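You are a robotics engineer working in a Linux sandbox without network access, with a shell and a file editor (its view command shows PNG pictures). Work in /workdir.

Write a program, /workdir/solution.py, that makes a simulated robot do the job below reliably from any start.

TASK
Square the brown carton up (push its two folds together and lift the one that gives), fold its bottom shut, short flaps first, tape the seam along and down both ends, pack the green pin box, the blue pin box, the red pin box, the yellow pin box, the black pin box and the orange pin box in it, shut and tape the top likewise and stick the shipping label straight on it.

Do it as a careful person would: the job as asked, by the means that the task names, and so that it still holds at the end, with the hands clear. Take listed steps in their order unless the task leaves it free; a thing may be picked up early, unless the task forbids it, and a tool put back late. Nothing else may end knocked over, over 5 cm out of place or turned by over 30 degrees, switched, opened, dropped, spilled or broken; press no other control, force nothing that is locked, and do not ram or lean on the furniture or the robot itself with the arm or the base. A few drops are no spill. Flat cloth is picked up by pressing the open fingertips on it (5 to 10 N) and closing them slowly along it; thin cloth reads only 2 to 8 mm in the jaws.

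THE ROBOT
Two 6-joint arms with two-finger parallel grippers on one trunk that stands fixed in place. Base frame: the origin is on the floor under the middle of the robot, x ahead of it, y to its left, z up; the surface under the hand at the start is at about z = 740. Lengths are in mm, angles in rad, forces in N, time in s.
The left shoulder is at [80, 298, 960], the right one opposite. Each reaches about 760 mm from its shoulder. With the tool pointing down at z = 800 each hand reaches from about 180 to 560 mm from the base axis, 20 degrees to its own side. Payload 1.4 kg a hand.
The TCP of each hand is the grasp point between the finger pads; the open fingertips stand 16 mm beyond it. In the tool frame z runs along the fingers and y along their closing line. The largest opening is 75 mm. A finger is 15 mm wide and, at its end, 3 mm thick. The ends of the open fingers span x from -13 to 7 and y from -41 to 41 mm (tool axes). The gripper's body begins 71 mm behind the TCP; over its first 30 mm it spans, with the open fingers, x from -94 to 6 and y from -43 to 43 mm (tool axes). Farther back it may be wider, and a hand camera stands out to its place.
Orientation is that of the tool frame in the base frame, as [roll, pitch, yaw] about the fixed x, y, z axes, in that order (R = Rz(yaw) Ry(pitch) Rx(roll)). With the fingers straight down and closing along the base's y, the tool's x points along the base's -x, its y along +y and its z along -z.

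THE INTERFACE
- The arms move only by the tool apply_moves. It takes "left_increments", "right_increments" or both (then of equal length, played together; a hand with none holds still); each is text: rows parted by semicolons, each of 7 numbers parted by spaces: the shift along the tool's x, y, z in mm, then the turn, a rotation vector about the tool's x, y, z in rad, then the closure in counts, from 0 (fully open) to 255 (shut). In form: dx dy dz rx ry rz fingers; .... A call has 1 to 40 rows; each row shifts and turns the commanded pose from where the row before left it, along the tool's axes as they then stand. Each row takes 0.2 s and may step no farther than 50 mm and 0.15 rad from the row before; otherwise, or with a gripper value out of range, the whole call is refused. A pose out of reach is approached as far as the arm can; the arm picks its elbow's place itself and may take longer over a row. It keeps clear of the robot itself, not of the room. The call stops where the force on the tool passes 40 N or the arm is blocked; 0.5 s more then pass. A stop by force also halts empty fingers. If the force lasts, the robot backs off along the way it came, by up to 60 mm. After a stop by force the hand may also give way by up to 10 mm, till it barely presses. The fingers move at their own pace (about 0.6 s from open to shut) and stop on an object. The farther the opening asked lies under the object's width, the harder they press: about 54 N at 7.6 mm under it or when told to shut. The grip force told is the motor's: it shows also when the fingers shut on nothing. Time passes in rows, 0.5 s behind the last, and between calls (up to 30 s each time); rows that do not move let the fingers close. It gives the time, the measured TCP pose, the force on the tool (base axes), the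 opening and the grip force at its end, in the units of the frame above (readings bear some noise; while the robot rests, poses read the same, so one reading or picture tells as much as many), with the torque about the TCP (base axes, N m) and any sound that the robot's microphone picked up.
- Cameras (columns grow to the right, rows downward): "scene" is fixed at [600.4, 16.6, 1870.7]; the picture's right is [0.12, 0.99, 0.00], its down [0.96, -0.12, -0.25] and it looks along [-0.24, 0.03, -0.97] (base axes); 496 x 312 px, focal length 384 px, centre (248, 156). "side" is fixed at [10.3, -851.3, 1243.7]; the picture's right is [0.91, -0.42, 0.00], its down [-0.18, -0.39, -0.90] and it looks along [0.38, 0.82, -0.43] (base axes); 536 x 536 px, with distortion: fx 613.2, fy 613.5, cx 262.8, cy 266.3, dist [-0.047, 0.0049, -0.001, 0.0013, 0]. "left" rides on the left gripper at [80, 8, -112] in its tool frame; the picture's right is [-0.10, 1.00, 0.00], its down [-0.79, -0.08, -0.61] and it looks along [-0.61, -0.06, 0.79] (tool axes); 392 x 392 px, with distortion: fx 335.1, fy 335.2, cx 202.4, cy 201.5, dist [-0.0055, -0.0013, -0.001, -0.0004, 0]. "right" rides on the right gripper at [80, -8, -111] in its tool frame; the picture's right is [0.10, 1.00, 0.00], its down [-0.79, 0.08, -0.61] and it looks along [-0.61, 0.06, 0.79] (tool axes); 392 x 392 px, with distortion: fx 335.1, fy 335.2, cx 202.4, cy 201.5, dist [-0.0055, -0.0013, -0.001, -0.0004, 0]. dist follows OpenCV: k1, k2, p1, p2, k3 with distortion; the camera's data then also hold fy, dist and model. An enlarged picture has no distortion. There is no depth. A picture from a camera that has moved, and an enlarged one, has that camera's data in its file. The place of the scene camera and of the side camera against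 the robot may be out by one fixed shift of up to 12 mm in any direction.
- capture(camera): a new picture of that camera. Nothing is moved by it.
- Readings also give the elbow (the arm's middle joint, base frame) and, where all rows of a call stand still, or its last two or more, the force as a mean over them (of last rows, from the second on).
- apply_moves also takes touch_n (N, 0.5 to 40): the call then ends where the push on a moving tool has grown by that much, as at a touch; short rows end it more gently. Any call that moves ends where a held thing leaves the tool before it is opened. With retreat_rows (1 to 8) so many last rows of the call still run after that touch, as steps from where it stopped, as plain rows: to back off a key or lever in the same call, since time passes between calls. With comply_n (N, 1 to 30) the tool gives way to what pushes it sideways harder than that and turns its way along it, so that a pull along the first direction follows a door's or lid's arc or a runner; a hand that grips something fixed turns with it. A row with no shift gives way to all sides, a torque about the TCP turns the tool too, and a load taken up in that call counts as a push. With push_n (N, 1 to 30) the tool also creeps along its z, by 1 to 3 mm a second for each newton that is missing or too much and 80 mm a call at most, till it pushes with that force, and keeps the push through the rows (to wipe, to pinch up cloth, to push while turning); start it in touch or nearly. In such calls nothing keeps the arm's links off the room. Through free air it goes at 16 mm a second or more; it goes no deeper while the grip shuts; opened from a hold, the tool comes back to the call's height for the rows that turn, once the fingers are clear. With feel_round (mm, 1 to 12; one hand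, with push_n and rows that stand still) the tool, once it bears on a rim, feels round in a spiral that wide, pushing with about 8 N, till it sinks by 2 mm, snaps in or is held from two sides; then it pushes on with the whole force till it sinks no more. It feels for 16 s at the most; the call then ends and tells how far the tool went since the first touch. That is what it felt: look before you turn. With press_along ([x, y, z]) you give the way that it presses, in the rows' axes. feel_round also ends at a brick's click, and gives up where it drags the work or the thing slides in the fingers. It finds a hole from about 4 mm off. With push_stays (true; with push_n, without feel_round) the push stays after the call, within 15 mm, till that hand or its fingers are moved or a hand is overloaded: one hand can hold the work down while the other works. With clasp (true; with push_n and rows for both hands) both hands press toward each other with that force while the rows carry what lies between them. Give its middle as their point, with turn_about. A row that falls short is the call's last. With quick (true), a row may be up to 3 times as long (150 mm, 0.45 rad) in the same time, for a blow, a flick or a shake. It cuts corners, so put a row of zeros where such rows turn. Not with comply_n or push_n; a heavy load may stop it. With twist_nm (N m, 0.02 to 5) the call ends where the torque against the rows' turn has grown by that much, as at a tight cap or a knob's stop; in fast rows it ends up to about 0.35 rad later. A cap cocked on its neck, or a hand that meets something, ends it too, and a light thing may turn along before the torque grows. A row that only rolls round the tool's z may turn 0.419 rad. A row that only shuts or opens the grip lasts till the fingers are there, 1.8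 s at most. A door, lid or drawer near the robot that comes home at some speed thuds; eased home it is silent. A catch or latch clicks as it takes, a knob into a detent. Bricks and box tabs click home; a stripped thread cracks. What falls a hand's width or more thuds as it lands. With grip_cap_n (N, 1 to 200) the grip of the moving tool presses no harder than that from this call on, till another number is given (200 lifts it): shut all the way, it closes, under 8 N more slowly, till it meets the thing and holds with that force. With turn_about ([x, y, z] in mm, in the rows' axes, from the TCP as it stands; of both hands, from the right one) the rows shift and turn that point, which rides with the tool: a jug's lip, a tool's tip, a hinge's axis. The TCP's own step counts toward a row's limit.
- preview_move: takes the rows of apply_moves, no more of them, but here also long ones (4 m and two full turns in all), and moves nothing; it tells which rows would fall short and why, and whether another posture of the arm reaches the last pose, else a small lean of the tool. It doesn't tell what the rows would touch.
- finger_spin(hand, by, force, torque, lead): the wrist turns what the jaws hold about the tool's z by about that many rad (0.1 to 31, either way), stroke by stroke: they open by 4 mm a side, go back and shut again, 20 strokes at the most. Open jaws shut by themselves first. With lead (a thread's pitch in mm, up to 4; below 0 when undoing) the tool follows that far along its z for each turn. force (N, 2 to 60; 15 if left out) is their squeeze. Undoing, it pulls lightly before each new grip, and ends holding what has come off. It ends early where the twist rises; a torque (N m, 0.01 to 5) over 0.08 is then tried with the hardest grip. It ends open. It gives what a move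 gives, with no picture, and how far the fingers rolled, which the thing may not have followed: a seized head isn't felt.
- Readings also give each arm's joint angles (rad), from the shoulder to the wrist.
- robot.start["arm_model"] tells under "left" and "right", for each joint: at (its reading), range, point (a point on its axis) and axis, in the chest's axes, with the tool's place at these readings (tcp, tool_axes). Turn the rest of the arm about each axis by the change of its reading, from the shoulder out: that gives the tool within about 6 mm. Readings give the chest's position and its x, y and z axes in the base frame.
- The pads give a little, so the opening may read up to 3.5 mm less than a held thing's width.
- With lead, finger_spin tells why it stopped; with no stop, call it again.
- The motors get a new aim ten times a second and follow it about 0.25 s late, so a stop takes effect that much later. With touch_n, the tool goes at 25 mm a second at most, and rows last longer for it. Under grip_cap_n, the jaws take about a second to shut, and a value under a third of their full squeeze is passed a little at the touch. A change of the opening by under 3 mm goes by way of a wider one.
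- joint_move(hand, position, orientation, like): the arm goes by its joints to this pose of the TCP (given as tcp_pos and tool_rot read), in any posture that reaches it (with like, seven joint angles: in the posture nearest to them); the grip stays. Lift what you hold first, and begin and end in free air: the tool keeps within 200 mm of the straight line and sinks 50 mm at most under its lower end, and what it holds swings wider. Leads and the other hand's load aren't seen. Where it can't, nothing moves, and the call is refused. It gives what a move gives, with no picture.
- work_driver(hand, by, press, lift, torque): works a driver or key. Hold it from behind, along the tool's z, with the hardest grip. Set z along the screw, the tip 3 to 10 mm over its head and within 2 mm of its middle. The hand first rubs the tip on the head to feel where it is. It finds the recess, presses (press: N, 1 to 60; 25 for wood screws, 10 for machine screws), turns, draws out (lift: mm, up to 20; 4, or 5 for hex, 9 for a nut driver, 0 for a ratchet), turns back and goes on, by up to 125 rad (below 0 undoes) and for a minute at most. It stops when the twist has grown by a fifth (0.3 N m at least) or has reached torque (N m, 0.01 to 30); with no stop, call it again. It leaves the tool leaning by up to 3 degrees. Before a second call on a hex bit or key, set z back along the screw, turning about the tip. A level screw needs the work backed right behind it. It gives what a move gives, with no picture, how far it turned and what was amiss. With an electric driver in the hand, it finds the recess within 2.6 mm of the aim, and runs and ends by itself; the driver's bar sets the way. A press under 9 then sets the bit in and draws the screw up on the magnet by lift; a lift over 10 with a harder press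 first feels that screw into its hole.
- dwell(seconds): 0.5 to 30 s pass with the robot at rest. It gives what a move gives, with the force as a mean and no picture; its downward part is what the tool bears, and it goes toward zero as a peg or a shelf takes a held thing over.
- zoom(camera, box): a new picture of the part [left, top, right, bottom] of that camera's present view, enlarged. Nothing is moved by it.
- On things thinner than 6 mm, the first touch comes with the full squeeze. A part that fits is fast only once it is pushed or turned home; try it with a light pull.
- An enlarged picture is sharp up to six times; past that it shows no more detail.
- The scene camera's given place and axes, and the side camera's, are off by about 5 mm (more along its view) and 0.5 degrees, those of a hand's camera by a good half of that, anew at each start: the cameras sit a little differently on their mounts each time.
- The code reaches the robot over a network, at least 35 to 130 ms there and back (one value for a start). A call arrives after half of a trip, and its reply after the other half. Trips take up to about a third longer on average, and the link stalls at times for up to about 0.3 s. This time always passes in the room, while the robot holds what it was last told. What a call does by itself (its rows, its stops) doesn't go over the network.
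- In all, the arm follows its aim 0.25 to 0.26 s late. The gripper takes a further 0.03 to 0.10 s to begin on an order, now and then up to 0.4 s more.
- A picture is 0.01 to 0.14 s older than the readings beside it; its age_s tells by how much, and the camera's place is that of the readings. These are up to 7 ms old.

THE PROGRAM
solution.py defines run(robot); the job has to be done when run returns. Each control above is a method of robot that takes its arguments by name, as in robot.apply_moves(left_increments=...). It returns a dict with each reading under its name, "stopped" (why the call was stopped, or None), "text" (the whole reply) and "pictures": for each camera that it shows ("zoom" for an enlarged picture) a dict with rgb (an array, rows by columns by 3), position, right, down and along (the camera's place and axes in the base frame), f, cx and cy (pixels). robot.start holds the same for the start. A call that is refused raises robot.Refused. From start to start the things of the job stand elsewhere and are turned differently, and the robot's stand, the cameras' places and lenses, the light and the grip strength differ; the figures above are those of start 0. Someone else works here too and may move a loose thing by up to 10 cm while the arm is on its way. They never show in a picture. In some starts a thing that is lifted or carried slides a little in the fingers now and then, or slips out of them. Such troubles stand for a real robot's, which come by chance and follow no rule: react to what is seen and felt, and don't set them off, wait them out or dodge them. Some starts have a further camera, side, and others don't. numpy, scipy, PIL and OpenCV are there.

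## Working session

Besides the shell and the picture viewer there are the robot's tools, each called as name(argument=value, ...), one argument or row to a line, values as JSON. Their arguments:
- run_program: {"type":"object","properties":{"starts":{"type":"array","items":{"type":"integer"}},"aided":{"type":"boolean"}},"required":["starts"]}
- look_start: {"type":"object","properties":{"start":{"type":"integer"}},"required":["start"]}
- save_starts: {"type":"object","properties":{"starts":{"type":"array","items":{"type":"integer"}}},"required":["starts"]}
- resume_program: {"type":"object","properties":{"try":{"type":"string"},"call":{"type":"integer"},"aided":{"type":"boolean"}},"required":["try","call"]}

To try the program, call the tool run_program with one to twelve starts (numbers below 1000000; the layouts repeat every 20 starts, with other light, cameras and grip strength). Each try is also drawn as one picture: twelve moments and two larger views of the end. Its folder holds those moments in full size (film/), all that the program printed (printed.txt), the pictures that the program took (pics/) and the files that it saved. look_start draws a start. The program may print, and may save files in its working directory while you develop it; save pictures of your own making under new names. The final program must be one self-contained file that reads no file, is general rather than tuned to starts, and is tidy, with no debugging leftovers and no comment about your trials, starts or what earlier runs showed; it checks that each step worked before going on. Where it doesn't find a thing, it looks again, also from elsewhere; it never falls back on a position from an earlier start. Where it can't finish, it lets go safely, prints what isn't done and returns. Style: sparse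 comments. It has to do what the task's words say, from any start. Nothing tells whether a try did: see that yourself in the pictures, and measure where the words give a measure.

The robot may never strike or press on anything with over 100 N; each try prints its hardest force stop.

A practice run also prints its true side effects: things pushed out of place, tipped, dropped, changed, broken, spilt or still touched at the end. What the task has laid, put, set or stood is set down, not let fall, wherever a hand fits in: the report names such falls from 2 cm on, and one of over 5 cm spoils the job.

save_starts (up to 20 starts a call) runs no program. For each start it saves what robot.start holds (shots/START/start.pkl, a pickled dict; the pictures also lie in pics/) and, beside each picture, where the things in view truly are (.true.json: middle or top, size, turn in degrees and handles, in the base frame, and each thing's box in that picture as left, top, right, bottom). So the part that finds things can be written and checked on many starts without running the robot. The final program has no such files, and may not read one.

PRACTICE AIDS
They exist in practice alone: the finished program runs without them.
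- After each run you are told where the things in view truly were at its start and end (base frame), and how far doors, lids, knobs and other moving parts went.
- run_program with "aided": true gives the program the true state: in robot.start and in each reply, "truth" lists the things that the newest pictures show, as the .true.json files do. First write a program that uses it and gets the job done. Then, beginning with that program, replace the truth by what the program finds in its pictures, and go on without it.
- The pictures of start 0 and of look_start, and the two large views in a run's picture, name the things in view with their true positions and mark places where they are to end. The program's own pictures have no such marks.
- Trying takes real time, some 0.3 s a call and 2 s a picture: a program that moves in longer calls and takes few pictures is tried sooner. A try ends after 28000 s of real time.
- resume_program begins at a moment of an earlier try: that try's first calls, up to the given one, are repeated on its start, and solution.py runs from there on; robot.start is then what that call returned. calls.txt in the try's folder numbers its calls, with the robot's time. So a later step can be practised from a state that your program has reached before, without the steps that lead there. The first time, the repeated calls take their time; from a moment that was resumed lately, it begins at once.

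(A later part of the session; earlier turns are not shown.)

```bash
cd /workdir; cat src/e_sight.py src/f_gun.py
```

```text
GUN_BALLS = np.array([[-285, 33, 0, 18], [-255, 33, 0, 18], [-225, 33, 0, 18], [-195, 33, 0, 18], [-106, 58, 0, 56],
                      [-60, 20, 0, 30], [-150, 45, 0, 30], [-25, 10, 0, 26], [0, 0, 0, 22]], float)


GUN_PLAN = np.array([[a, 33, -5, 12] for a in range(-285, -150, 20)] + [[-106, 58, -15, 55], [-150, 45, -15, 15], [-60, 15, -15, 20],
                     [-25, 15, -15, 20], [0, 0, -15, 13]], float)


def gun_blocks(gun):
    return [block(gun, -297, -160, 21, 45, -29, 16), block(gun, -165, -50, 4, 114, -29, 29),
            block(gun, -60, 13, -13, 40, -29, 29)]


def flat_blocks(flat):
    return [block(flat, -128, 128, -272, 112, 0, 12)]


class Sight(Motion):
    def __init__(self, robot):
        super().__init__(robot)
        picture = robot.start["pictures"]["scene"]
        self.scene = View(picture, camera_pose(picture))
        self.leaflet = self.gun = self.label = self.carton = self.carried = None
        self.boxes, self.packed = {}, []

    def hand_view(self, arm, box=(0, 0, 392, 392)):
        picture = self.robot.zoom(camera=arm.name, box=[int(v) for v in box])["pictures"]["zoom"]
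        view = View(picture, arm.now @ arm.mount, arm)
        half = arm.gap / 2
        for s in (-1, 1):
            finger = [[9, s * (half - 1), 19], [9, s * (half + 5), 19], [9, s * (half + 14), -20],
                      [9, s * (half + 50), -75], [9, s * (half - 2), -75], [-16, s * (half - 2), 19],
                      [-55, s * (half - 2), -55], [-16, s * (half + 5), 19]]
            outline = cv2.convexHull(view.pixels(at(arm.now, finger)).astype(np.int32))
            cv2.fillConvexPoly(view.free, outline, 0)
        view.free[max(0, int(view.centre[1] + 0.42 * view.f)):] = 0
        view.hide(self.other(arm).balls()[4:])
        return view

    def scene_view(self, middle, reach):
        """Enlarges the scene camera's picture round a point."""
        corners = self.scene.pixels([middle + reach * rz(a)[:, 0] for a in rad(np.arange(0, 360, 45))])
        size = self.scene.rgb.shape[1::-1]
        low, high = np.clip(corners.min(0), 0, np.subtract(size, 40)), np.clip(corners.max(0) + 1, 40, size)
        picture = self.robot.zoom(camera="scene", box=[int(v) for v in (*low, *high)])["pictures"]["zoom"]
        view = View(picture, self.scene.T)
        for arm in (self.L, self.R):
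            view.hide(arm.balls())
        return view

    def view_from(self, arm, target, distance, near=None):
        """Takes a picture of a place from as steeply above it as the arm can, without straying far from near."""
        near = arm.ik(arm.aim if near is None else near)
        bearing = math.atan2(target[1] + 300 * arm.side, target[0] - 60)

        def posed(option):
            tilt, swing, roll = rad(option)
            frame = pose(rz(bearing + swing) @ ry(-tilt) @ rz(roll) @ axes(-Z, Y), target)
            return frame @ pose(None, -distance * Z) @ pose(rx(-0.22)) @ inv(arm.mount)

        def worth(option, floor):
            T = posed(option)
            cost = option[0] / 60 + 0.15 * abs(arm.ik(T) - near).max()
            return min(0.7, self.ease(arm, [T], (), (floor + cost) / 3)) * 3 - cost

        option, _ = best_of(itertools.product((10, 25, 40, 55), (0, -35, 35), (0, -45, 45, -90, 90)), worth)
        arm.fingers = 0
        self.travel({arm: posed(option)})
        return self.hand_view(arm)

    def calibrate(self):
        """Looks over the table with all three cameras, and fits the robot's model to the pictures."""
        L, R = self.L, self.R
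        self.park(L, R)
        views = [self.scene_view(vec(*middle), reach) for middle, reach in
                 (((430, 310, 760), 290), ((590, 0, 860), 270), ((370, -60, 750), 300), ((400, -430, 780), 270))]
        for left, right in zip(TOUR["left"], TOUR["right"]):
            self.travel({L: np.array(left), R: np.array(right)})
            views += [self.hand_view(L), self.hand_view(R)]
        bundle = Bundle(views, (L, R))
        if len(bundle.points) < 30:
            raise Failed("the cameras' pictures could not be matched")
        for arm, x in ((L, bundle.x), (R, bundle.x[15:])):
            arm.offset, arm.shift, arm.last = x[:6], bundle.shift(arm.side)[0], None
            arm.mount = arm.nominal_mount @ pose(rot(x[6:9]), x[9:12])
        for view in views + [self.scene]:
            view.T = bundle.camera(view)[0]
        self.survey(views, bundle.points)

    def survey(self, views, points):
        left, right = ([v for v in views if v.side == side] for side in (-1, 1))
        self.leaflet = find_leaflet(points, views[1:2])
        self.blocks["leaflet"] = [block(self.leaflet @ pose(ry(LEAFLET_LEAN)), -2, 70, -214, 214, 0, 310),
                                  block(self.leaflet, 0, 136, -214, 214, 0, 60)]
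        self.blocks["wall"] = [block(self.leaflet, 130, 300, -1000, 1000, -100, 1000)]
        for view in views[:1] + left:
            if len(self.boxes) < len(COLOURS):
                for name, (_, box) in find_boxes(view, self.on_table(-130, 350), (260, 260)).items():
                    self.set_box(name, self.boxes.get(name, box))
        gun = first(find_gun(v, self.on_table(-130, -350), (230, 200)) for v in views[3:4] + right)
        label = first(find_label(v, self.on_table(-150, -520), (230, 180)) for v in views[3:4] + right)
        if gun is None or label is None:
            raise Failed("the tape gun or the label was not found")
        self.set_gun(gun)
        self.set_label(label)
        self.carton = find_flat(views[2:3], level(*self.on_table(-190, 40), TABLE), 130)[1]
        self.blocks["carton"] = flat_blocks(self.carton)

    def on_table(self, x, y):
        """A place on the table, from the foot of the leaflet."""
        return at(self.leaflet, [x, y, 0])[:2]

    def set_box(self, name, box):
        self.boxes[name], self.blocks[name] = box, [block(box, -37.5, 37.5, -22, 22, -30, 0)]

    def set_gun(self, gun):
        self.gun, self.blocks["gun"] = gun, gun_blocks(gun)

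    def set_label(self, label):
        self.label = label
        self.blocks["feeder"] = [block(label, -60, 60, -34, 86, -75, 0)]
        self.blocks["label"] = [block(label, -38, 38, -57, 57, -3, 1)]


def first(results):
    return next((r for r in results if r is not None), None)


GUN_WEIGHT, GUN_MIDDLE, HANDLE_WIDTH = 4.8, vec(-125, 45, 0), 21.5


def gun_grasp(tilt, way):
    """The tool in the gun's frame; way is +1 with the camera toward the nose, -1 toward the handle's end."""
    return pose(axes(ry(-rad(tilt)) @ -Z, way * X), [-188 + 2 * way, 33.3, -2])


TAPING_GRASP = gun_grasp(20, 1)
PLAIN_GRASPS = [gun_grasp(tilt, -1) for tilt in (25, 15, 35)]


def outline(frame, x0, x1, y0, y1, z=15.0):
    """Points along the sides of an oblong, as balls."""
    corners = [(x0, y0), (x1, y0), (x1, y1), (x0, y1), (x0, y0)]
    points = np.vstack([np.linspace(a, b, 12) for a, b in zip(corners, corners[1:])])
    return placed(frame, np.c_[points, np.tile([z, 0], (len(points), 1))])


class Layout(Sight):
    """Chooses where on the table each step is done."""

    def inside_table(self, points):
        x, y, _ = at(inv(self.leaflet), points).T
        return min(x.min() + 335, y.min() + 575, 510 - y.max())

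    def from_boxes(self, balls):
        return outside(balls, [b for name in COLOURS for b in self.blocks.get(name, [])] + [MAST])

    def squaring_spot(self, slack=0.0):
        """Where the flat carton should lie, with room for the hands at its folds."""
        here = self.carton

        def worth(F, _):
            fold = np.vstack([outline(F, -128, 128, 60, 112), outline(F, -20, 60, 112, 135)])
            right = at(F, -286 * Y)
            lacks = [self.from_boxes(outline(F, -128, 128, -272, 112)) - 25, self.from_boxes(fold) - 42,
                     outside(outline(F, -128, 128, -272, 112, 5), self.blocks["leaflet"]) - 8,
                     F[0, 3] - 305, right[0] - np.interp(right[1], [-450, -300], [345, 305]), (440 - F[0, 3]) / 2,
                     self.inside_table(at(F, [[-40, -110, 0], [-40, 110, 0]]))]
            far, turn = gap_between(F, here)
            return np.minimum(lacks, 0).sum() - 0.05 * far - 10 * turn - slack * (F is not here)

        return best_of([here] + [level(here[0, 3] + x, here[1, 3] + y, TABLE, yaw_of(here) * k) for k in (1, 0.5, 0)
                                 for x in range(-40, 101, 10) for y in range(-90, 21, 10)], worth)[0]

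    def plan_spots(self):
        """Where the carton is shut and taped (the gun must clear the mast), turned over, and packed."""
        foot = self.leaflet[0, 3]
        x = np.clip(380, foot - 230, foot - 139)
        y, yaw = (np.interp(x, [332, 350, 380, 420], a) for a in ([-175, -150, -105, -70], [32, 36, 44, 50]))
        self.work_spot = level(x, y, TABLE, rad(yaw))
        x = np.clip(330, foot - 220, foot - 150)
        self.middle_spot = level(x, -40, TABLE)
        across = math.sqrt(450 ** 2 - (x - 60) ** 2)
        self.packing_spot = level(x, 300 - across, TABLE, math.atan2(x - 60, across))

    def parking_spot(self, flat):
        """A place for the gun, out of the way and turned so that the hand can take it either way round."""
        things = self.things(("table", "gun")) + flat_blocks(flat)
        fold = [block(flat, -40, 70, -300, -270, 0, 200)]
        carton = [block(self.work_spot, -83, 83, -113, 113, 0, 200)]

        def worth(G, floor):
            balls = placed(G, GUN_PLAN)
            values = [(outside(balls, things) - 4) / 25, outside(balls, fold) / 25, outside(balls, carton) / 130,
                      (self.inside_table(at(G, [GUN_MIDDLE])) - 10) / 60]
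            bonus = 0.1 * np.minimum(values, 1.5).sum()
            for grasps in ([TAPING_GRASP], PLAIN_GRASPS):
                if min(1, *values) + bonus > floor:
                    values.append(1.3 * self.grasp_for([G], grasps, floor / 1.3 - bonus)[1])
            return min(1, *values) + bonus

        options = [level(*self.on_table(x, y), TABLE + 29, rad(yaw)) @ pose(None, -GUN_MIDDLE)
                   for x in range(-320, 70, 20) for y in range(-560, -230, 20) for yaw in range(-135, 136, 10)]
        return best_of([G for G in options if self.R.margin(G @ TAPING_GRASP) > 0.05], worth)[0]

    def grasp_for(self, places, grasps, floor=-math.inf):
        return best_of(grasps, lambda H, best: self.ease(self.R, [shifted(G @ H, h * Z) for G in places for h in (0, 80)],
                                                         ("arm", "gun", "table"), max(best, floor)))


class Gun(Layout):
    def look_for_gun(self):
        middle = at(self.gun, [-140, 45, 0])
        self.park(self.R)
        gun = find_gun(self.scene_view(middle, 280), middle, (230, 230))
        for distance in (330, 420):
            if gun is None:
                gun = find_gun(self.view_from(self.R, middle, distance), middle, (260, 260))
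        need(gun is not None, "the tape gun was not found")
        self.set_gun(gun)

    def take_gun(self, grasps, bound_for=()):
        R = self.R
        self.look_for_gun()
        for _ in range(3):
            H, ease = self.grasp_for([self.gun, *bound_for], grasps)
            T, middle = self.gun @ H, at(self.gun, [-140, 45, 0])
            R.fingers = counts(50)
            self.travel({R: shifted(T, 80 * Z)})
            self.move({R: shifted(T, 50 * Z)})
            self.settle(R)
            seen = find_gun(self.scene_view(middle, 280), middle, (230, 230))
            self.note("above", ease, seen is not None and gap_between(seen, self.gun))
            if seen is None or gap_between(seen, self.gun)[0] < 15:
                break
            self.look_for_gun()
        need(not self.move({R: T}, step=15, touch_n=18), "the hand met something over the tape gun")
        self.settle(R, tries=2)
        self.grip(R, 0, grip_cap_n=200)
        need(self.holds(R, HANDLE_WIDTH), "the tape gun's handle was missed")
        self.grasp, R.held = H, placed(inv(H), GUN_BALLS)
        R.loads["weight"] = GUN_WEIGHT * Z, at(inv(H), GUN_MIDDLE)
        del self.blocks["gun"]
        self.move({R: shifted(T, 70 * Z)}, step=15)
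        need(self.holds(R, HANDLE_WIDTH), "the tape gun slipped from the fingers")

    def lay_gun(self, G):
        R, T = self.R, G @ self.grasp
        self.travel({R: shifted(T, 70 * Z)})
        self.move({R: shifted(T, 25 * Z)})
        self.settle(R)
        self.move({R: T}, step=8)
        R.loads, R.held = {}, None
        self.move({R: T}, rest=2)
        self.set_gun(G)
        self.grip(R, 50)
        self.move({R: shifted(T, 80 * Z)})

    def put_gun_down(self):
        """Lays the gun on its spot if it is still in the hand."""
        R = self.R
        for _ in range(3):
            if "gun" not in self.blocks and self.holds(R, HANDLE_WIDTH):
                succeeds(self.lay_gun, self.gun_spot)
        if "gun" not in self.blocks:
            self.set_gun(level(*at(R.now @ inv(self.grasp), GUN_MIDDLE)[:2], TABLE + 29) @ pose(None, -GUN_MIDDLE))
            super().withdraw(R)

    def withdraw(self, *arms):
        R = self.R
        if R in arms and "gun" not in self.blocks:
            R.push()
            R.last = None
            succeeds(self.move, {R: shifted(R.now, 50 * Z)})
            self.put_gun_down()
        super().withdraw(*arms)

    def move_gun(self, G):
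        def step(_):
            self.take_gun(PLAIN_GRASPS, [G])
            self.lay_gun(G)
            self.look_for_gun()
            far, turn = gap_between(self.gun @ pose(None, GUN_MIDDLE), G @ pose(None, GUN_MIDDLE))
            self.note("gun", far, deg(turn))
            need(far < 20 and turn < 0.2, "the tape gun does not lie where it should")

        self.persist(step, 4)

    def park_gun(self):
        self.gun_home = self.gun
        self.plan_spots()
        self.gun_spot = self.parking_spot(self.squaring_spot(6))
        self.move_gun(self.gun_spot)
```

```bash
cd /workdir; sed -n 1,300p src/g_carton.py
```

```text
# Heights over the table: the long flaps' hinge when the carton stands on its open flaps, and when upright.
HINGE_INVERTED, HINGE_UPRIGHT = 177.0, 99.0


def rim_edges(z):
    return oblong(-82, 82, -112, 112, z)


def tube_edges(angle):
    """The opened carton on its long wall, the short walls at this angle."""
    v, z = -160 * math.cos(rad(angle)), 160 * math.sin(rad(angle)) + 8
    return (oblong(-128, 128, v - 111, v + 111, z) + [(u, u, v - 110, v + 110, z) for u in (-48, 48)]
            + [(-128, 128, 112, 112, 5)] * (angle < 70))


def ajar_edges(hinge):
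    """The long flaps lean in by any angle."""
    return rim_edges(hinge) + [(u, u, -110, 110, hinge + 80 * math.cos(a), name) for a in rad(np.arange(0, 60, 3))
                               for name, u in (("far", 82 - 80 * math.sin(a)), ("near", 80 * math.sin(a) - 82))]


SQUARED = tube_edges(80)
INVERTED_OPEN, INVERTED_SHUT = rim_edges(256), rim_edges(HINGE_INVERTED + 3)
CREASED = [(u, u, -110, 110, 256) for u in (-82, 82)] + [(-80, 80, v, v, 176) for v in (-112, -31, 31, 112)]
ON_ITS_SIDE = oblong(-118, 61, -112, 112, 165) + [(-38, -38, -110, 110, 165)]
UPRIGHT_OPEN, UPRIGHT_SHUT = rim_edges(179), rim_edges(HINGE_UPRIGHT + 3)


class Carton(Gun):
    """self.carton lies on the table under the carton's middle, y along its length."""

    def set_carton(self, C, edges):
        e = np.array([edge[:5] for edge in edges])
        self.carton = C
        self.blocks["carton"] = [block(C, e[:, 0].min(), e[:, 1].max(), e[:, 2].min(), e[:, 3].max(), 0, e[:, 4].max())]

    def locate(self, *shapes, busy=None, least=0.27):
        """Finds the carton from the edges of its top, first near where it should be; returns the shape that fits best."""
        self.set_carton(self.carton, shapes[0])
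        self.park(*(arm for arm in (self.L, self.R) if arm is not busy))
        middle = at(self.carton, 150 * Z)
        for reach, turn, eye in ((36, 9, None), (120, 36, None), (120, 36, self.R), (120, 36, self.L))[:2 if busy else 4]:
            view = self.view_from(eye, middle, 330) if eye else self.scene_view(middle, 220 + reach)
            rough = [fit_edges([view], e, self.carton, reach, spread_of(turn, 1.5), 2 + reach / 120)[1] for e in shapes]
            fits = [fit_edges([view], e, C, 5, spread_of(1.5, 0.5), 1.0) for e, C in zip(shapes, rough)]
            k = int(np.argmax([score for score, _ in fits]))
            self.note("locate", k, [f[0] for f in fits], fits[k][1], view, shapes[k])
            if fits[k][0] > least:
                self.set_carton(fits[k][1], shapes[k])
                if eye:
                    self.park(eye)
                return shapes[k]
        raise Failed("the carton was not found as it should stand")

    def look_for_flat(self, reach):
        self.park(self.L, self.R)
        score, self.carton = find_flat([self.scene_view(at(self.carton, [0, -80, 0]), 270 + reach / 2)], self.carton, reach)
        self.note("flat", score, self.carton)
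        self.blocks["carton"] = flat_blocks(self.carton)

    def slide_flat(self):
        """Draws the flat carton, with two fingertips pressed on it, to where both folds are free."""
        for slack in (6, 12, 20):
            self.look_for_flat(110)
            here, there = self.carton, self.squaring_spot(slack)
            if there is here:
                return

            def pressing(option, F, z=9.0):
                return F @ tip([option[1], -80, z], option[2] * X - Z, -X)

            option, _ = best_of(itertools.product((self.R, self.L), (0, 35), (0.2, 0.5, 0.8)), lambda o, floor: self.ease(
                o[0], [pressing(o, F, z) for F in (here, there) for z in (35, 70)], ("arm",), floor))
            arm = option[0]
            arm.fingers = 0
            self.travel({arm: pressing(option, here, 70)})
            self.move({arm: pressing(option, here, 25)})
            self.settle(arm)
            arm.push(-6 * Z)
            self.move({arm: pressing(option, here)}, step=6, rest=1)
            arm.push(3 * unit(there[:3, 3] - here[:3, 3] + 1e-3 * X) - 6 * Z)
            self.move({arm: pressing(option, there)}, step=6, turn=0.03, rest=2)
            arm.push()
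            self.move({arm: [pressing(option, there, z) for z in (9, 70)]}, step=20)
            self.carton = there
        self.look_for_flat(60)

    def square(self):
        angles = (80, 62, 54, 46, 38, 30, 22)
        tubes = [tube_edges(a) for a in angles]
        self.angle = 0

        def step(attempt):
            if self.angle:
                self.angle = angles[tubes.index(self.locate(*tubes, least=0.18))]
                self.to_left_fold()
            else:
                self.slide_flat()
                self.open_flat(*((38, 27), (44, 29), (33, 29), (38, 31))[attempt % 4])
            self.break_in()
            self.locate(SQUARED, least=0.22)

        self.persist(step, 7)

    def to_left_fold(self):
        L = self.L
        L.fingers = 255
        self.travel({L: self.at_left_fold(135, 70)})
        self.move({L: self.at_left_fold(126, 18)})
        self.settle(L)
        self.move({L: [self.at_left_fold(v, self.low) for v in (124, 114)]}, step=5)

    def at_left_fold(self, v, z, tilt=38):
        return self.carton @ tip([20, v, z], vec(0.1, -math.tan(rad(tilt)), -1), -X)

    def open_flat(self, tilt, force):
        """Pushes the folds together and lifts the right one; the left hand stays at its fold."""
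        L, R, F = self.L, self.R, self.carton
        v = F[:3, 1]

        def left(y, z):
            return self.at_left_fold(y, z, tilt)

        def right(y, z):
            return F @ tip([15, y, z], vec(0.3, -0.05, -1), -X)

        def arc(angle):
            a = rad(angle)
            return right(-110 - 162 * math.cos(a) - 3 * math.sin(a), max(160 * math.sin(a) - 8, 0))

        def squeeze(f, angle=0.0):
            a = rad(0.42 * angle)
            L.push(-v * f * math.cos(a))
            R.push(f * (v * math.cos(a) - Z * math.sin(a)), vec(0, 0, 10))

        L.fingers = R.fingers = 255
        self.travel({L: left(126, 70), R: right(-286, 70)})
        self.move({L: left(126, 18), R: right(-286, 18)})
        self.settle(L, R)
        self.move({L: left(126, -3), R: right(-286, -3)}, step=5, rest=2)
        self.low, lift = L.where(F)[2] - 3, R.where(F)[2] + 3
        self.move({L: [left(y, self.low + 3.5) for y in (125, 103)], R: [right(y, lift) for y in (-285, -264)]}, step=5, rest=1)
        ends = L.where(F)[1], R.where(F)[1]
        self.note("met", L.where(F), R.where(F), L.force, R.force)
        need(abs(ends[0] - ends[1] - 381) < 8, "the fingers are not at the carton's folds")
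        F = self.carton = shifted(F, (np.mean(ends) + 81) * v)
        for f in (8, 16, force):
            squeeze(f)
            self.move({L: left(112, self.low), R: right(-272, lift)}, step=3, rest=1)
            span = np.linalg.norm(L.where(F) - R.where(F))
            need(span > 368, "a finger slipped over the carton's fold")
        self.note("squeezed", self.low, lift, L.where(F), R.where(F), L.force, R.force)
        self.move({R: [right(-270, lift + 30), right(-263, lift + 55)]}, step=3.5, rest=1)
        self.note("lifted", span - np.linalg.norm(L.where(F) - R.where(F)), L.where(F), R.where(F), L.force, R.force)
        if not self.gave_way(span):
            L.push()
            R.push()
            self.move({L: left(114, self.low), R: right(-274, lift + 8)}, step=8)
            self.move({L: left(128, 8), R: right(-288, lift + 8)})
            raise Failed("the flat carton did not open")
        self.angle = 28
        for angle, f in ((27, 15), (33, 10), (45, 5), (60, 4), (75, 4), (95, 4)):
            squeeze(f, angle)
            self.move({L: L.aim, R: arc(angle)}, step=9)
        self.note("upright", L.where(F), R.where(F))
        shift = L.where(F)[1] - 110
        L.push()
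        R.push()
        self.move({L: left(113 + shift, self.low), R: [arc(a) for a in range(90, 19, -10)]}, step=15)
        self.move({R: shifted(R.aim, 25 * (Z - v))})
        self.set_carton(shifted(F, (shift - 2) * v), tube_edges(30))

    def gave_way(self, span):
        return span - np.linalg.norm(self.L.where(self.carton) - self.R.where(self.carton)) > 3.5

    def break_in(self):
        """Takes the raised fold between the right fingers and bends the creases well past square."""
        L, R, F = self.L, self.R, self.carton
        v, corner, inner = F[:3, 1], vec(0, -22, 2), vec(0, 22, 14)

        def arc(angle, tilt, up=0.0, out=0.0):
            a = rad(angle)
            place = [15, -111 - 160 * math.cos(a) - 3 * math.sin(a) - out, 160 * math.sin(a) + 6 + up]
            return F @ pose(axes(vec(0.2, math.tan(rad(tilt)), -1), -X), place) @ pose(None, -corner)

        R.fingers = counts(44)
        self.travel({R: arc(self.angle, 30, 45, 25)})
        self.settle(R, tolerance=3, tries=1)
        self.move({R: arc(self.angle, 30, -12, 16)}, step=15)
        for angle, up in zip(np.linspace(self.angle, 80, 5), (-12, -7, -3, 0, 0)):
            a, f = rad(0.42 * angle), np.interp(angle, [30, 80], [6, 2])
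            L.push(-v * f * math.cos(a))
            R.push(f * (v * math.cos(a) - Z * math.sin(a)), corner)
            self.move({L: self.at_left_fold(112, self.low), R: arc(angle, 30, up)}, step=8)
        L.push()
        R.push(v - 8 * Z, inner)
        self.move({L: self.at_left_fold(114, self.low), R: arc(86, 22)}, step=4, rest=2)
        self.note("top", L.where(F), R.where(F, corner), R.force)
        self.move({L: [self.at_left_fold(130, 20), self.at_left_fold(175, 90), self.at_left_fold(300, 190, 20)]}, step=25)
        for angle, down in ((100, 8), (115, 6), (130, 3), (140, 1)):
            R.push(v * (angle < 120) - down * Z, inner)
            self.move({R: [arc(angle - less, 22) for less in (10, 5, 0)]}, step=11, rest=2 * (angle == 140))
            self.note("past", angle, R.where(F, corner) - at(inv(F) @ R.aim, corner), R.force)
        bottomed = R.where(F, corner)[2] - at(inv(F) @ R.aim, corner)[2] > 4
        R.push()
        self.move({R: [arc(a, 26, 4) for a in range(140, 69, -10)]}, step=15, rest=1)
        self.move({R: shifted(R.aim, 50 * Z - 40 * v)})
        self.carton = shifted(F, 12 * v)
        need(bottomed, "the carton's fold slipped from the fingers")

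    def carry(self, path, rigid, force=6.0, skew=0.0):
        """Clasps the end walls between the shut fingertips, at the first frame of a path, and follows the path.

        Unless rigid, the hands may roll on their tips on the way."""
        arms, shares = (self.L, self.R), np.linspace(0, 1, len(path))

        def hand(arm, option, M, out=0.0, up=0.0):
            lean, pitch, roll = rad(option)
            R = ry(-pitch) @ axes(arm.side * Y * math.cos(lean) - Z * math.sin(lean), -X) @ rz(roll)
            return shifted(M @ tip([0, -arm.side * (113 + out), arm.side * skew], R[:, 2], R[:, 0]), up * Z)

        def choose(arm, ends, frames, near):
            def worth(option, floor):
                poses = [hand(arm, option, M, *away) for M in ends for away in ((22,), (36, 30))]
                cost = abs(np.subtract(option, near)) @ [0.005, 0 if rigid else 0.003, 0.005]
                return self.ease(arm, poses + [hand(arm, option, M) for M in frames], ("arm", "carton"), floor + cost) - cost

            leans, rolls = ((35, 27, 45, 55), (0,)) if rigid else ((68, 60, 50), (0, -25, 25))
            option, ease = best_of(itertools.product(leans, range(-20, 91, 5), rolls), worth)
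            self.note("clasp", option, ease)
            return np.array(option)

        if rigid:
            first = last = {arm: choose(arm, [path[0], path[-1]], path, (35, 0, 0)) for arm in arms}
        else:
            first = {arm: choose(arm, path[:1], path[:1], (60, 35, 0)) for arm in arms}
            last = {arm: choose(arm, path[-1:], path[-1:], first[arm]) for arm in arms}

        def hands(k, *away):
            return {arm: hand(arm, first[arm] + shares[k] * (last[arm] - first[arm]), path[k], *away) for arm in arms}

        def press(k, f):
            for arm in arms:
                arm.push(path[k][:3, 1] * arm.side * f + 0.6 * Z * (rigid and f > 0))

        self.L.fingers = self.R.fingers = 255
        self.travel(hands(0, 36, 30))
        self.move(hands(0, 22))
        self.settle(*arms)
        press(0, force)
        self.move(hands(0), step=5, rest=2)
        self.note("clasped", *(arm.where(path[0]) for arm in arms))
        if not self.clasping(path[0]):
            press(0, 0)
            self.move(hands(0, 22), step=7)
            raise Failed("the hands did not meet the carton's ends")
        for k in range(1, len(path)):
            press(k, force)
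            self.move(hands(k), step=14, turn=0.09, rest=2 * (k == len(path) - 1))
        self.note("carried", *(arm.where(path[-1]) for arm in arms))
        press(-1, 0)
        self.move(hands(-1, 22), step=7)
        self.move(hands(-1, 36, 30))

    def clasping(self, M):
        left, right = self.L.where(M)[1], self.R.where(M)[1]
        return abs(left - right - 227) < 13 and abs(left + right) < 24

    def slide_to(self, goal, height):
        self.carry([blend(self.carton, goal, s) @ pose(None, [-15, 0, height]) for s in np.linspace(0, 1, 5)], False)
        self.carton = goal

    def turn_over(self, held_at, clear, rests_at, skew=0.0):
        """A quarter turn about the length; the end that faced the robot comes on top. Heights are of the clasp."""
        start, spot = self.carton @ pose(None, held_at), self.middle_spot
        up = level(min(spot[0, 3], 340), spot[1, 3], TABLE + clear)
        end = shifted(spot, rests_at * Z) @ pose(ry(math.pi / 2))
        path = [start, shifted(start, 30 * Z), up] + [up @ pose(ry(rad(a))) for a in (30, 60, 90)]
        self.carry(path + [shifted(end, 18 * Z), end], True, skew=skew)
        self.carton = spot

    def draw_to(self, goal, shape):
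        """Slides the open carton over the table by one of its long flaps."""
        def step(attempt):
            self.locate(shape)
            for k in range(3):
                far, turn = gap_between(self.carton, goal)
                if far < 7 + 3 * k and turn < rad(3 + k):
                    return
                self.draw(goal, shape[0][4])
                self.locate(shape)

        self.persist(step)

    def draw(self, goal, rim):
        L = self.L
        path = [blend(self.carton, goal, s) for s in np.linspace(0, 1, 5)]
```

```bash
cd /workdir; sed -n 301,540p src/g_carton.py
```

```text
        def pinching(option, C, up=0.0):
            u, v, lean = option
            return C @ tip([u, v, rim - 22 + up], rx(-rad(lean)) @ -Z, Y)

        def worth(option, floor):
            poses = [pinching(option, C, up) for C, up in [(path[0], 42), (path[-1], 42)] + [(C, 0) for C in path]]
            return self.ease(L, poses, ("arm", "carton"), floor) - option[1] / 400

        option, ease = best_of(itertools.product((81.5, -81.5), (0, 40, 80), (35, 20, 50)), worth)
        self.note("clasp", option, ease)
        L.fingers = counts(40)
        self.travel({L: pinching(option, path[0], 42)})
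        self.settle(L)
        self.move({L: pinching(option, path[0])}, step=15)
        self.grip(L, 0)
        self.note("drawing", L.gap)
        need(self.holds(L, 3, 2), "the fingers missed the flap")
        self.move({L: [pinching(option, C) for C in path]}, step=14, turn=0.07, rest=2)
        self.settle(L, tries=2)
        self.grip(L, 40)
        self.move({L: pinching(option, goal, 42)})
        self.carton = goal

    def stand_inverted(self):
        def step(attempt):
            if not attempt or self.locate(SQUARED, INVERTED_OPEN) is SQUARED:
                self.turn_over(vec(0, -14, 82), 180, 126, skew=3)
                self.locate(INVERTED_OPEN)

        self.persist(step)

    def stand_upright(self):
        """From where it stands on its open flaps, by two quarter turns."""
        def to_middle(_):
            self.locate(INVERTED_SHUT)
            self.slide_to(self.middle_spot, 150)

        def first_turn(attempt):
            if self.locate(INVERTED_SHUT, *[ON_ITS_SIDE][:attempt]) is INVERTED_SHUT:
                self.turn_over(118 * Z, 170, 81)
                self.locate(ON_ITS_SIDE)

        def second_turn(attempt):
            if not attempt or self.locate(ON_ITS_SIDE, UPRIGHT_OPEN) is ON_ITS_SIDE:
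                self.turn_over(vec(-12, 0, 83), 145, 71)
                self.locate(UPRIGHT_OPEN)

        for step in (to_middle, first_turn, second_turn):
            self.persist(step)

    def crease_shorts(self):
        """Folds both short flaps right in and pinches their creases, so that they stay down."""
        arms = self.L, self.R
        M = shifted(self.carton, (HINGE_INVERTED - 4) * Z)

        def hand(arm, pitch, y, z, opening=75):
            """y and z: the inner fingertip."""
            return M @ tip([0.9 * pitch - 40, -arm.side * (y + opening / 2), z], ry(-rad(pitch)) @ -Z, -X)

        pitches = {arm: best_of((8, 14, 20), lambda p, _: self.ease(
            arm, [hand(arm, p, y, z) for y, z in ((145, 62), (46, 35), (46, -25))], ("arm", "carton")))[0] for arm in arms}

        def hands(*places):
            return {arm: [hand(arm, pitches[arm], *p) for p in places] for arm in arms}

        self.L.fingers = self.R.fingers = 0
        self.travel({arm: p[0] for arm, p in hands((145, 62)).items()})
        self.settle(*arms)
        self.move(hands((122, 62)), step=12)
        for a, b in ((0, 40), (40, 80)):
            for arm in arms:
                arm.push(M[:3, :3] @ rx(-arm.side * rad(b - 20)) @ (3 * arm.side * Y))
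            self.move(hands(*[(110 + 7 * math.cos(t) - 62 * math.sin(t), 62 * math.cos(t) + 3 * math.sin(t))
                              for t in rad(np.linspace(a, b, 4))]), step=8)
            self.note("shorts", b)
        for arm in arms:
            arm.push(-3 * Z)
        self.move(hands((46, 3), (48, -25), (58, -26)), step=10, rest=2)
        self.grip(arms, 8)
        self.hold(*arms)
        self.note("creased", self.L.gap, self.R.gap)
        self.grip(arms, 75)
        for arm in arms:
            arm.push()
        self.move(hands((48, -25), (46, 30), (145, 45)))

    def on_far_flap(self, hinge, angle, lean, opening, radius, out, v, along=None):
        """The left hand, its outer finger on the far long flap; lean is the hand's own angle about the hinge."""
        flap, hand = ry(-rad(angle)), ry(-rad(lean))
        place = vec(80, v, hinge) + flap @ vec(3 + out, 0, radius) - opening / 2 * hand[:, 0]
        return self.carton @ tip(place, -hand[:, 2] - (along or np.interp(v, [40, 85], [0.7, 0.45])) * Y, Y)

    def near_flap_hand(self, hinge, v):
        """Gives poses of the right hand on the near long flap, leaning so that it clears that flap and the robot."""
        R = self.R

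        def hand(option, angle, radius, out=0.0, back=100):
            lean, along, roll = option
            place = vec(-80, v - back, hinge) + ry(rad(angle)) @ vec(-6 - out, 0, radius)
            way = vec(math.tan(rad(lean - angle / 9)), along, -1)
            return self.carton @ tip(place, way, -X) @ pose(rz(rad(roll)))

        def worth(option, floor):
            cost = abs(np.subtract(option, (55, 0.7, 0))) @ [0.004, 0.2, 0.002]
            poses = [hand(option, *p) for p in ((0, -15, 30, 45), (0, -15, 0, 45), (0, 66, 12), (45, 63), (90, 60))]
            ease = self.ease(R, poses, ("arm", "carton"), floor + cost)
            if ease > floor + cost:
                flap = [block(self.carton, -83, -80, -110, 110, hinge, hinge + 80)]
                balls = R.balls(R.ik(poses[1]))
                ease = min(ease, 0.5 + outside(balls[15:22], flap) / 10, between(balls, self.L.balls()) / 30)
            return ease - cost

        option, ease = best_of(itertools.product((55, 47, 40, 33), (0.7, 0.35, 1.1), (0, -45, 45, -90, 90)), worth)
        self.note("clasp", option, ease)
        return lambda *place: hand(option, *place)

    def fold_far_flap(self, hinge, v, along):
        """Bends the far long flap in a pinch, which pushes the carton nowhere."""
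        L = self.L
        L.fingers = counts(40)
        self.travel({L: self.on_far_flap(hinge, 0, 0, 3, 105, 0, v, along)})
        self.settle(L)
        self.move({L: self.on_far_flap(hinge, 0, 0, 3, 60, 0, v, along)}, step=15)
        self.grip(L, 0)
        self.note("pinch", L.gap)
        need(self.holds(L, 3, 2), "the fingers missed the far flap")
        L.push(-5 * Z)
        self.move({L: [self.on_far_flap(hinge, a, a, 3, 60, 0, v, along) for a in (10, 20, 30, 40, 58)]}, turn=0.09, rest=2)
        self.bent = 1
        self.note("far55")

    def shut_bottom(self):
        self.fold_far_flap(HINGE_INVERTED, 40, 0.7)
        self.shut_longs(HINGE_INVERTED, 40)

    def shut_top(self):
        """The right fingers hold both short flaps down until the far long flap lies over them."""
        L, R, C = self.L, self.R, self.carton

        def on_short(arm, angle, radius, out=0.0, y=None):
            place = vec(-32 * arm.side, -110 * arm.side, HINGE_UPRIGHT - 4) + rx(-arm.side * rad(angle)) @ vec(
                0, -arm.side * (6 + out), radius)
            if arm is L:
                return C @ tip(place, vec(0, -1.2, -1), Y)
            return C @ tip([place[0], place[1] if y is None else y, place[2] - 3 * (angle >= 90)], vec(0.42, 0, -1), -X)

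        def arcs(*angles, out=0.0):
            return {L: [on_short(L, a * 1.1, 58 - a / 12, out) for a in angles], R: [on_short(R, a, 68, out) for a in angles]}

        L.fingers = R.fingers = 255
        self.travel({arm: p[0] for arm, p in arcs(0, out=28).items()})
        self.settle(L, R)
        self.move(arcs(0, out=4), step=12)
        for a, b in ((0, 45), (45, 90)):
            for arm in (L, R):
                arm.push(C[:3, :3] @ rx(-arm.side * rad(b - 20)) @ (3 * arm.side * Y))
            self.move(arcs(*np.linspace(a, b, 4)), step=8)
        self.note("shorts", L.where(C), R.where(C))
        for opening in (25, 50, 75):
            R.fingers = counts(opening)
            R.push(-3 * Z)
            self.move({R: on_short(R, 90, 68, 0, -42 + 0.56 * opening)}, step=7)
        self.settle(R, tolerance=3, tries=1)
        self.note("across", L.where(C), R.where(C))
        R.push(-6 * Z)
        L.push()
        self.move({L: [on_short(L, 90, 50, 12), shifted(on_short(L, 90, 30, 60), 30 * C[:3, 1])], R: R.aim})
        self.note("held", R.where(C))
        self.fold_far_flap(HINGE_UPRIGHT, 85, 1.1)
        R.push()
        self.move({R: [shifted(R.aim, C[:3, :3] @ vec(*d)) for d in ((-10, 0, 22), (-22, -50, 70), (-40, -90, 100))]})
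        self.shut_longs(HINGE_UPRIGHT, 85)

    def shut_longs(self, hinge, v):
        """The far flap is bent already; the left hand ends holding both long flaps down."""
        L, R, C = self.L, self.R, self.carton[:3, :3]

        def far(angle, lean, opening, radius=60, out=0.0):
            return self.on_far_flap(hinge, angle, lean, opening, radius, out, v,
                                    np.interp(lean, [10, 58], [0.45, 1.1]) if v > 60 else 0.7)

        pinched = L.fingers == 255 and L.loads
        if not pinched:
            L.fingers = 255
            self.travel({L: far(15, 10, 0, 66, 20)})
        near, R.fingers = self.near_flap_hand(hinge, v), 255
        self.travel({R: near(0, -15, 30, 45)})
        self.move({R: near(0, -15, -1, 45)}, step=8, rest=2)
        L.push(C @ vec(-2.5, 0, -7) * (1 if pinched else 0.5))
        R.push(C @ vec(2.5, 0, 0))
        if pinched:
            L.fingers = counts(36)
            self.move({L: [far(60, 52, 18), far(63, 40, 36), far(70, 25, 36)], R: R.aim}, turn=0.12, step=10, rest=1)
            L.fingers = counts(58)
        else:
            self.move({L: [far(a, 10, 0, 64, 3) for a in (15, 35, 55, 70)], R: R.aim}, step=10, rest=1)
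        opening = 58 if pinched else 0
        L.push(-9 * Z)
        R.push()
        self.move({L: [far(80, 10, opening), far(90, -5, opening)], R: R.aim}, turn=0.12, step=10, rest=1)
        self.note("far80", L.where(self.carton))
        need(self.lies_at(L, hinge + 8, 13), "the far flap did not go down")
        L.fingers = 255
        L.push(-15 * Z)
        self.move({L: [far(90, -10, opening / 2, 56, 3), far(90, -15, 0, 54, 3)], R: R.aim}, turn=0.12, step=10, rest=3)
        self.note("far90", L.where(self.carton))
        need(self.lies_at(L, hinge + 4), "the far flap does not lie flat")
        self.move({R: [near(0, 20, 12, 70), near(0, 66, 12, 95)]})
        for a, b, f in ((0, 30, 4), (30, 60, 5), (60, 90, 9)):
            force = ry(rad(b)) @ X * f
            R.push(C @ force)
            L.push(C @ vec(-0.7 * force[0], 0, -15))
            self.move({R: [near(t, 66 - t / 15) for t in np.linspace(a, b, 4)], L: L.aim}, step=8, rest=2)
        self.note("near90", L.where(self.carton), R.where(self.carton))
        need(self.lies_at(R, hinge + 2, 10), "the near flap does not lie flat")
        self.bent = 2
        L.fingers = counts(50)
        self.move({L: [far(90, lean, opening, 54, 3) for lean, opening in ((-14, 25), (-8, 50), (0, 50))]}, step=8, rest=2)
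        R.push()
        self.move({R: shifted(R.aim, C @ vec(-70, -15, 35))})

    def press_longs(self, hinge):
        """Presses long flaps down that have been shut before."""
        L = self.L
        L.fingers = 0
        self.travel({L: self.on_far_flap(hinge, 90, 0, 75, 42.5, 75, 50)})
        self.settle(L)
        for f in (0, 6, 12, 17):
            L.push(-f * Z)
            self.move({L: self.on_far_flap(hinge, 90, 0, 75, 42.5, 0, 50)}, step=8, rest=1)
        self.note("pressed down", L.where(self.carton))
        need(self.lies_at(L, hinge + 4), "the long flaps do not lie flat")

    def check_shut(self, hinge):
        self.note("shut", self.L.where(self.carton))
        need(self.lies_at(self.L, hinge + 4), "the long flaps do not lie flat")
        self.locate(rim_edges(hinge + 3) + [(0, 0, -110, 110, hinge + 3)], busy=self.L, least=0.2)

    def lies_at(self, arm, height, tolerance=8.0):
        return abs(arm.where(self.carton)[2] - height) < tolerance
```

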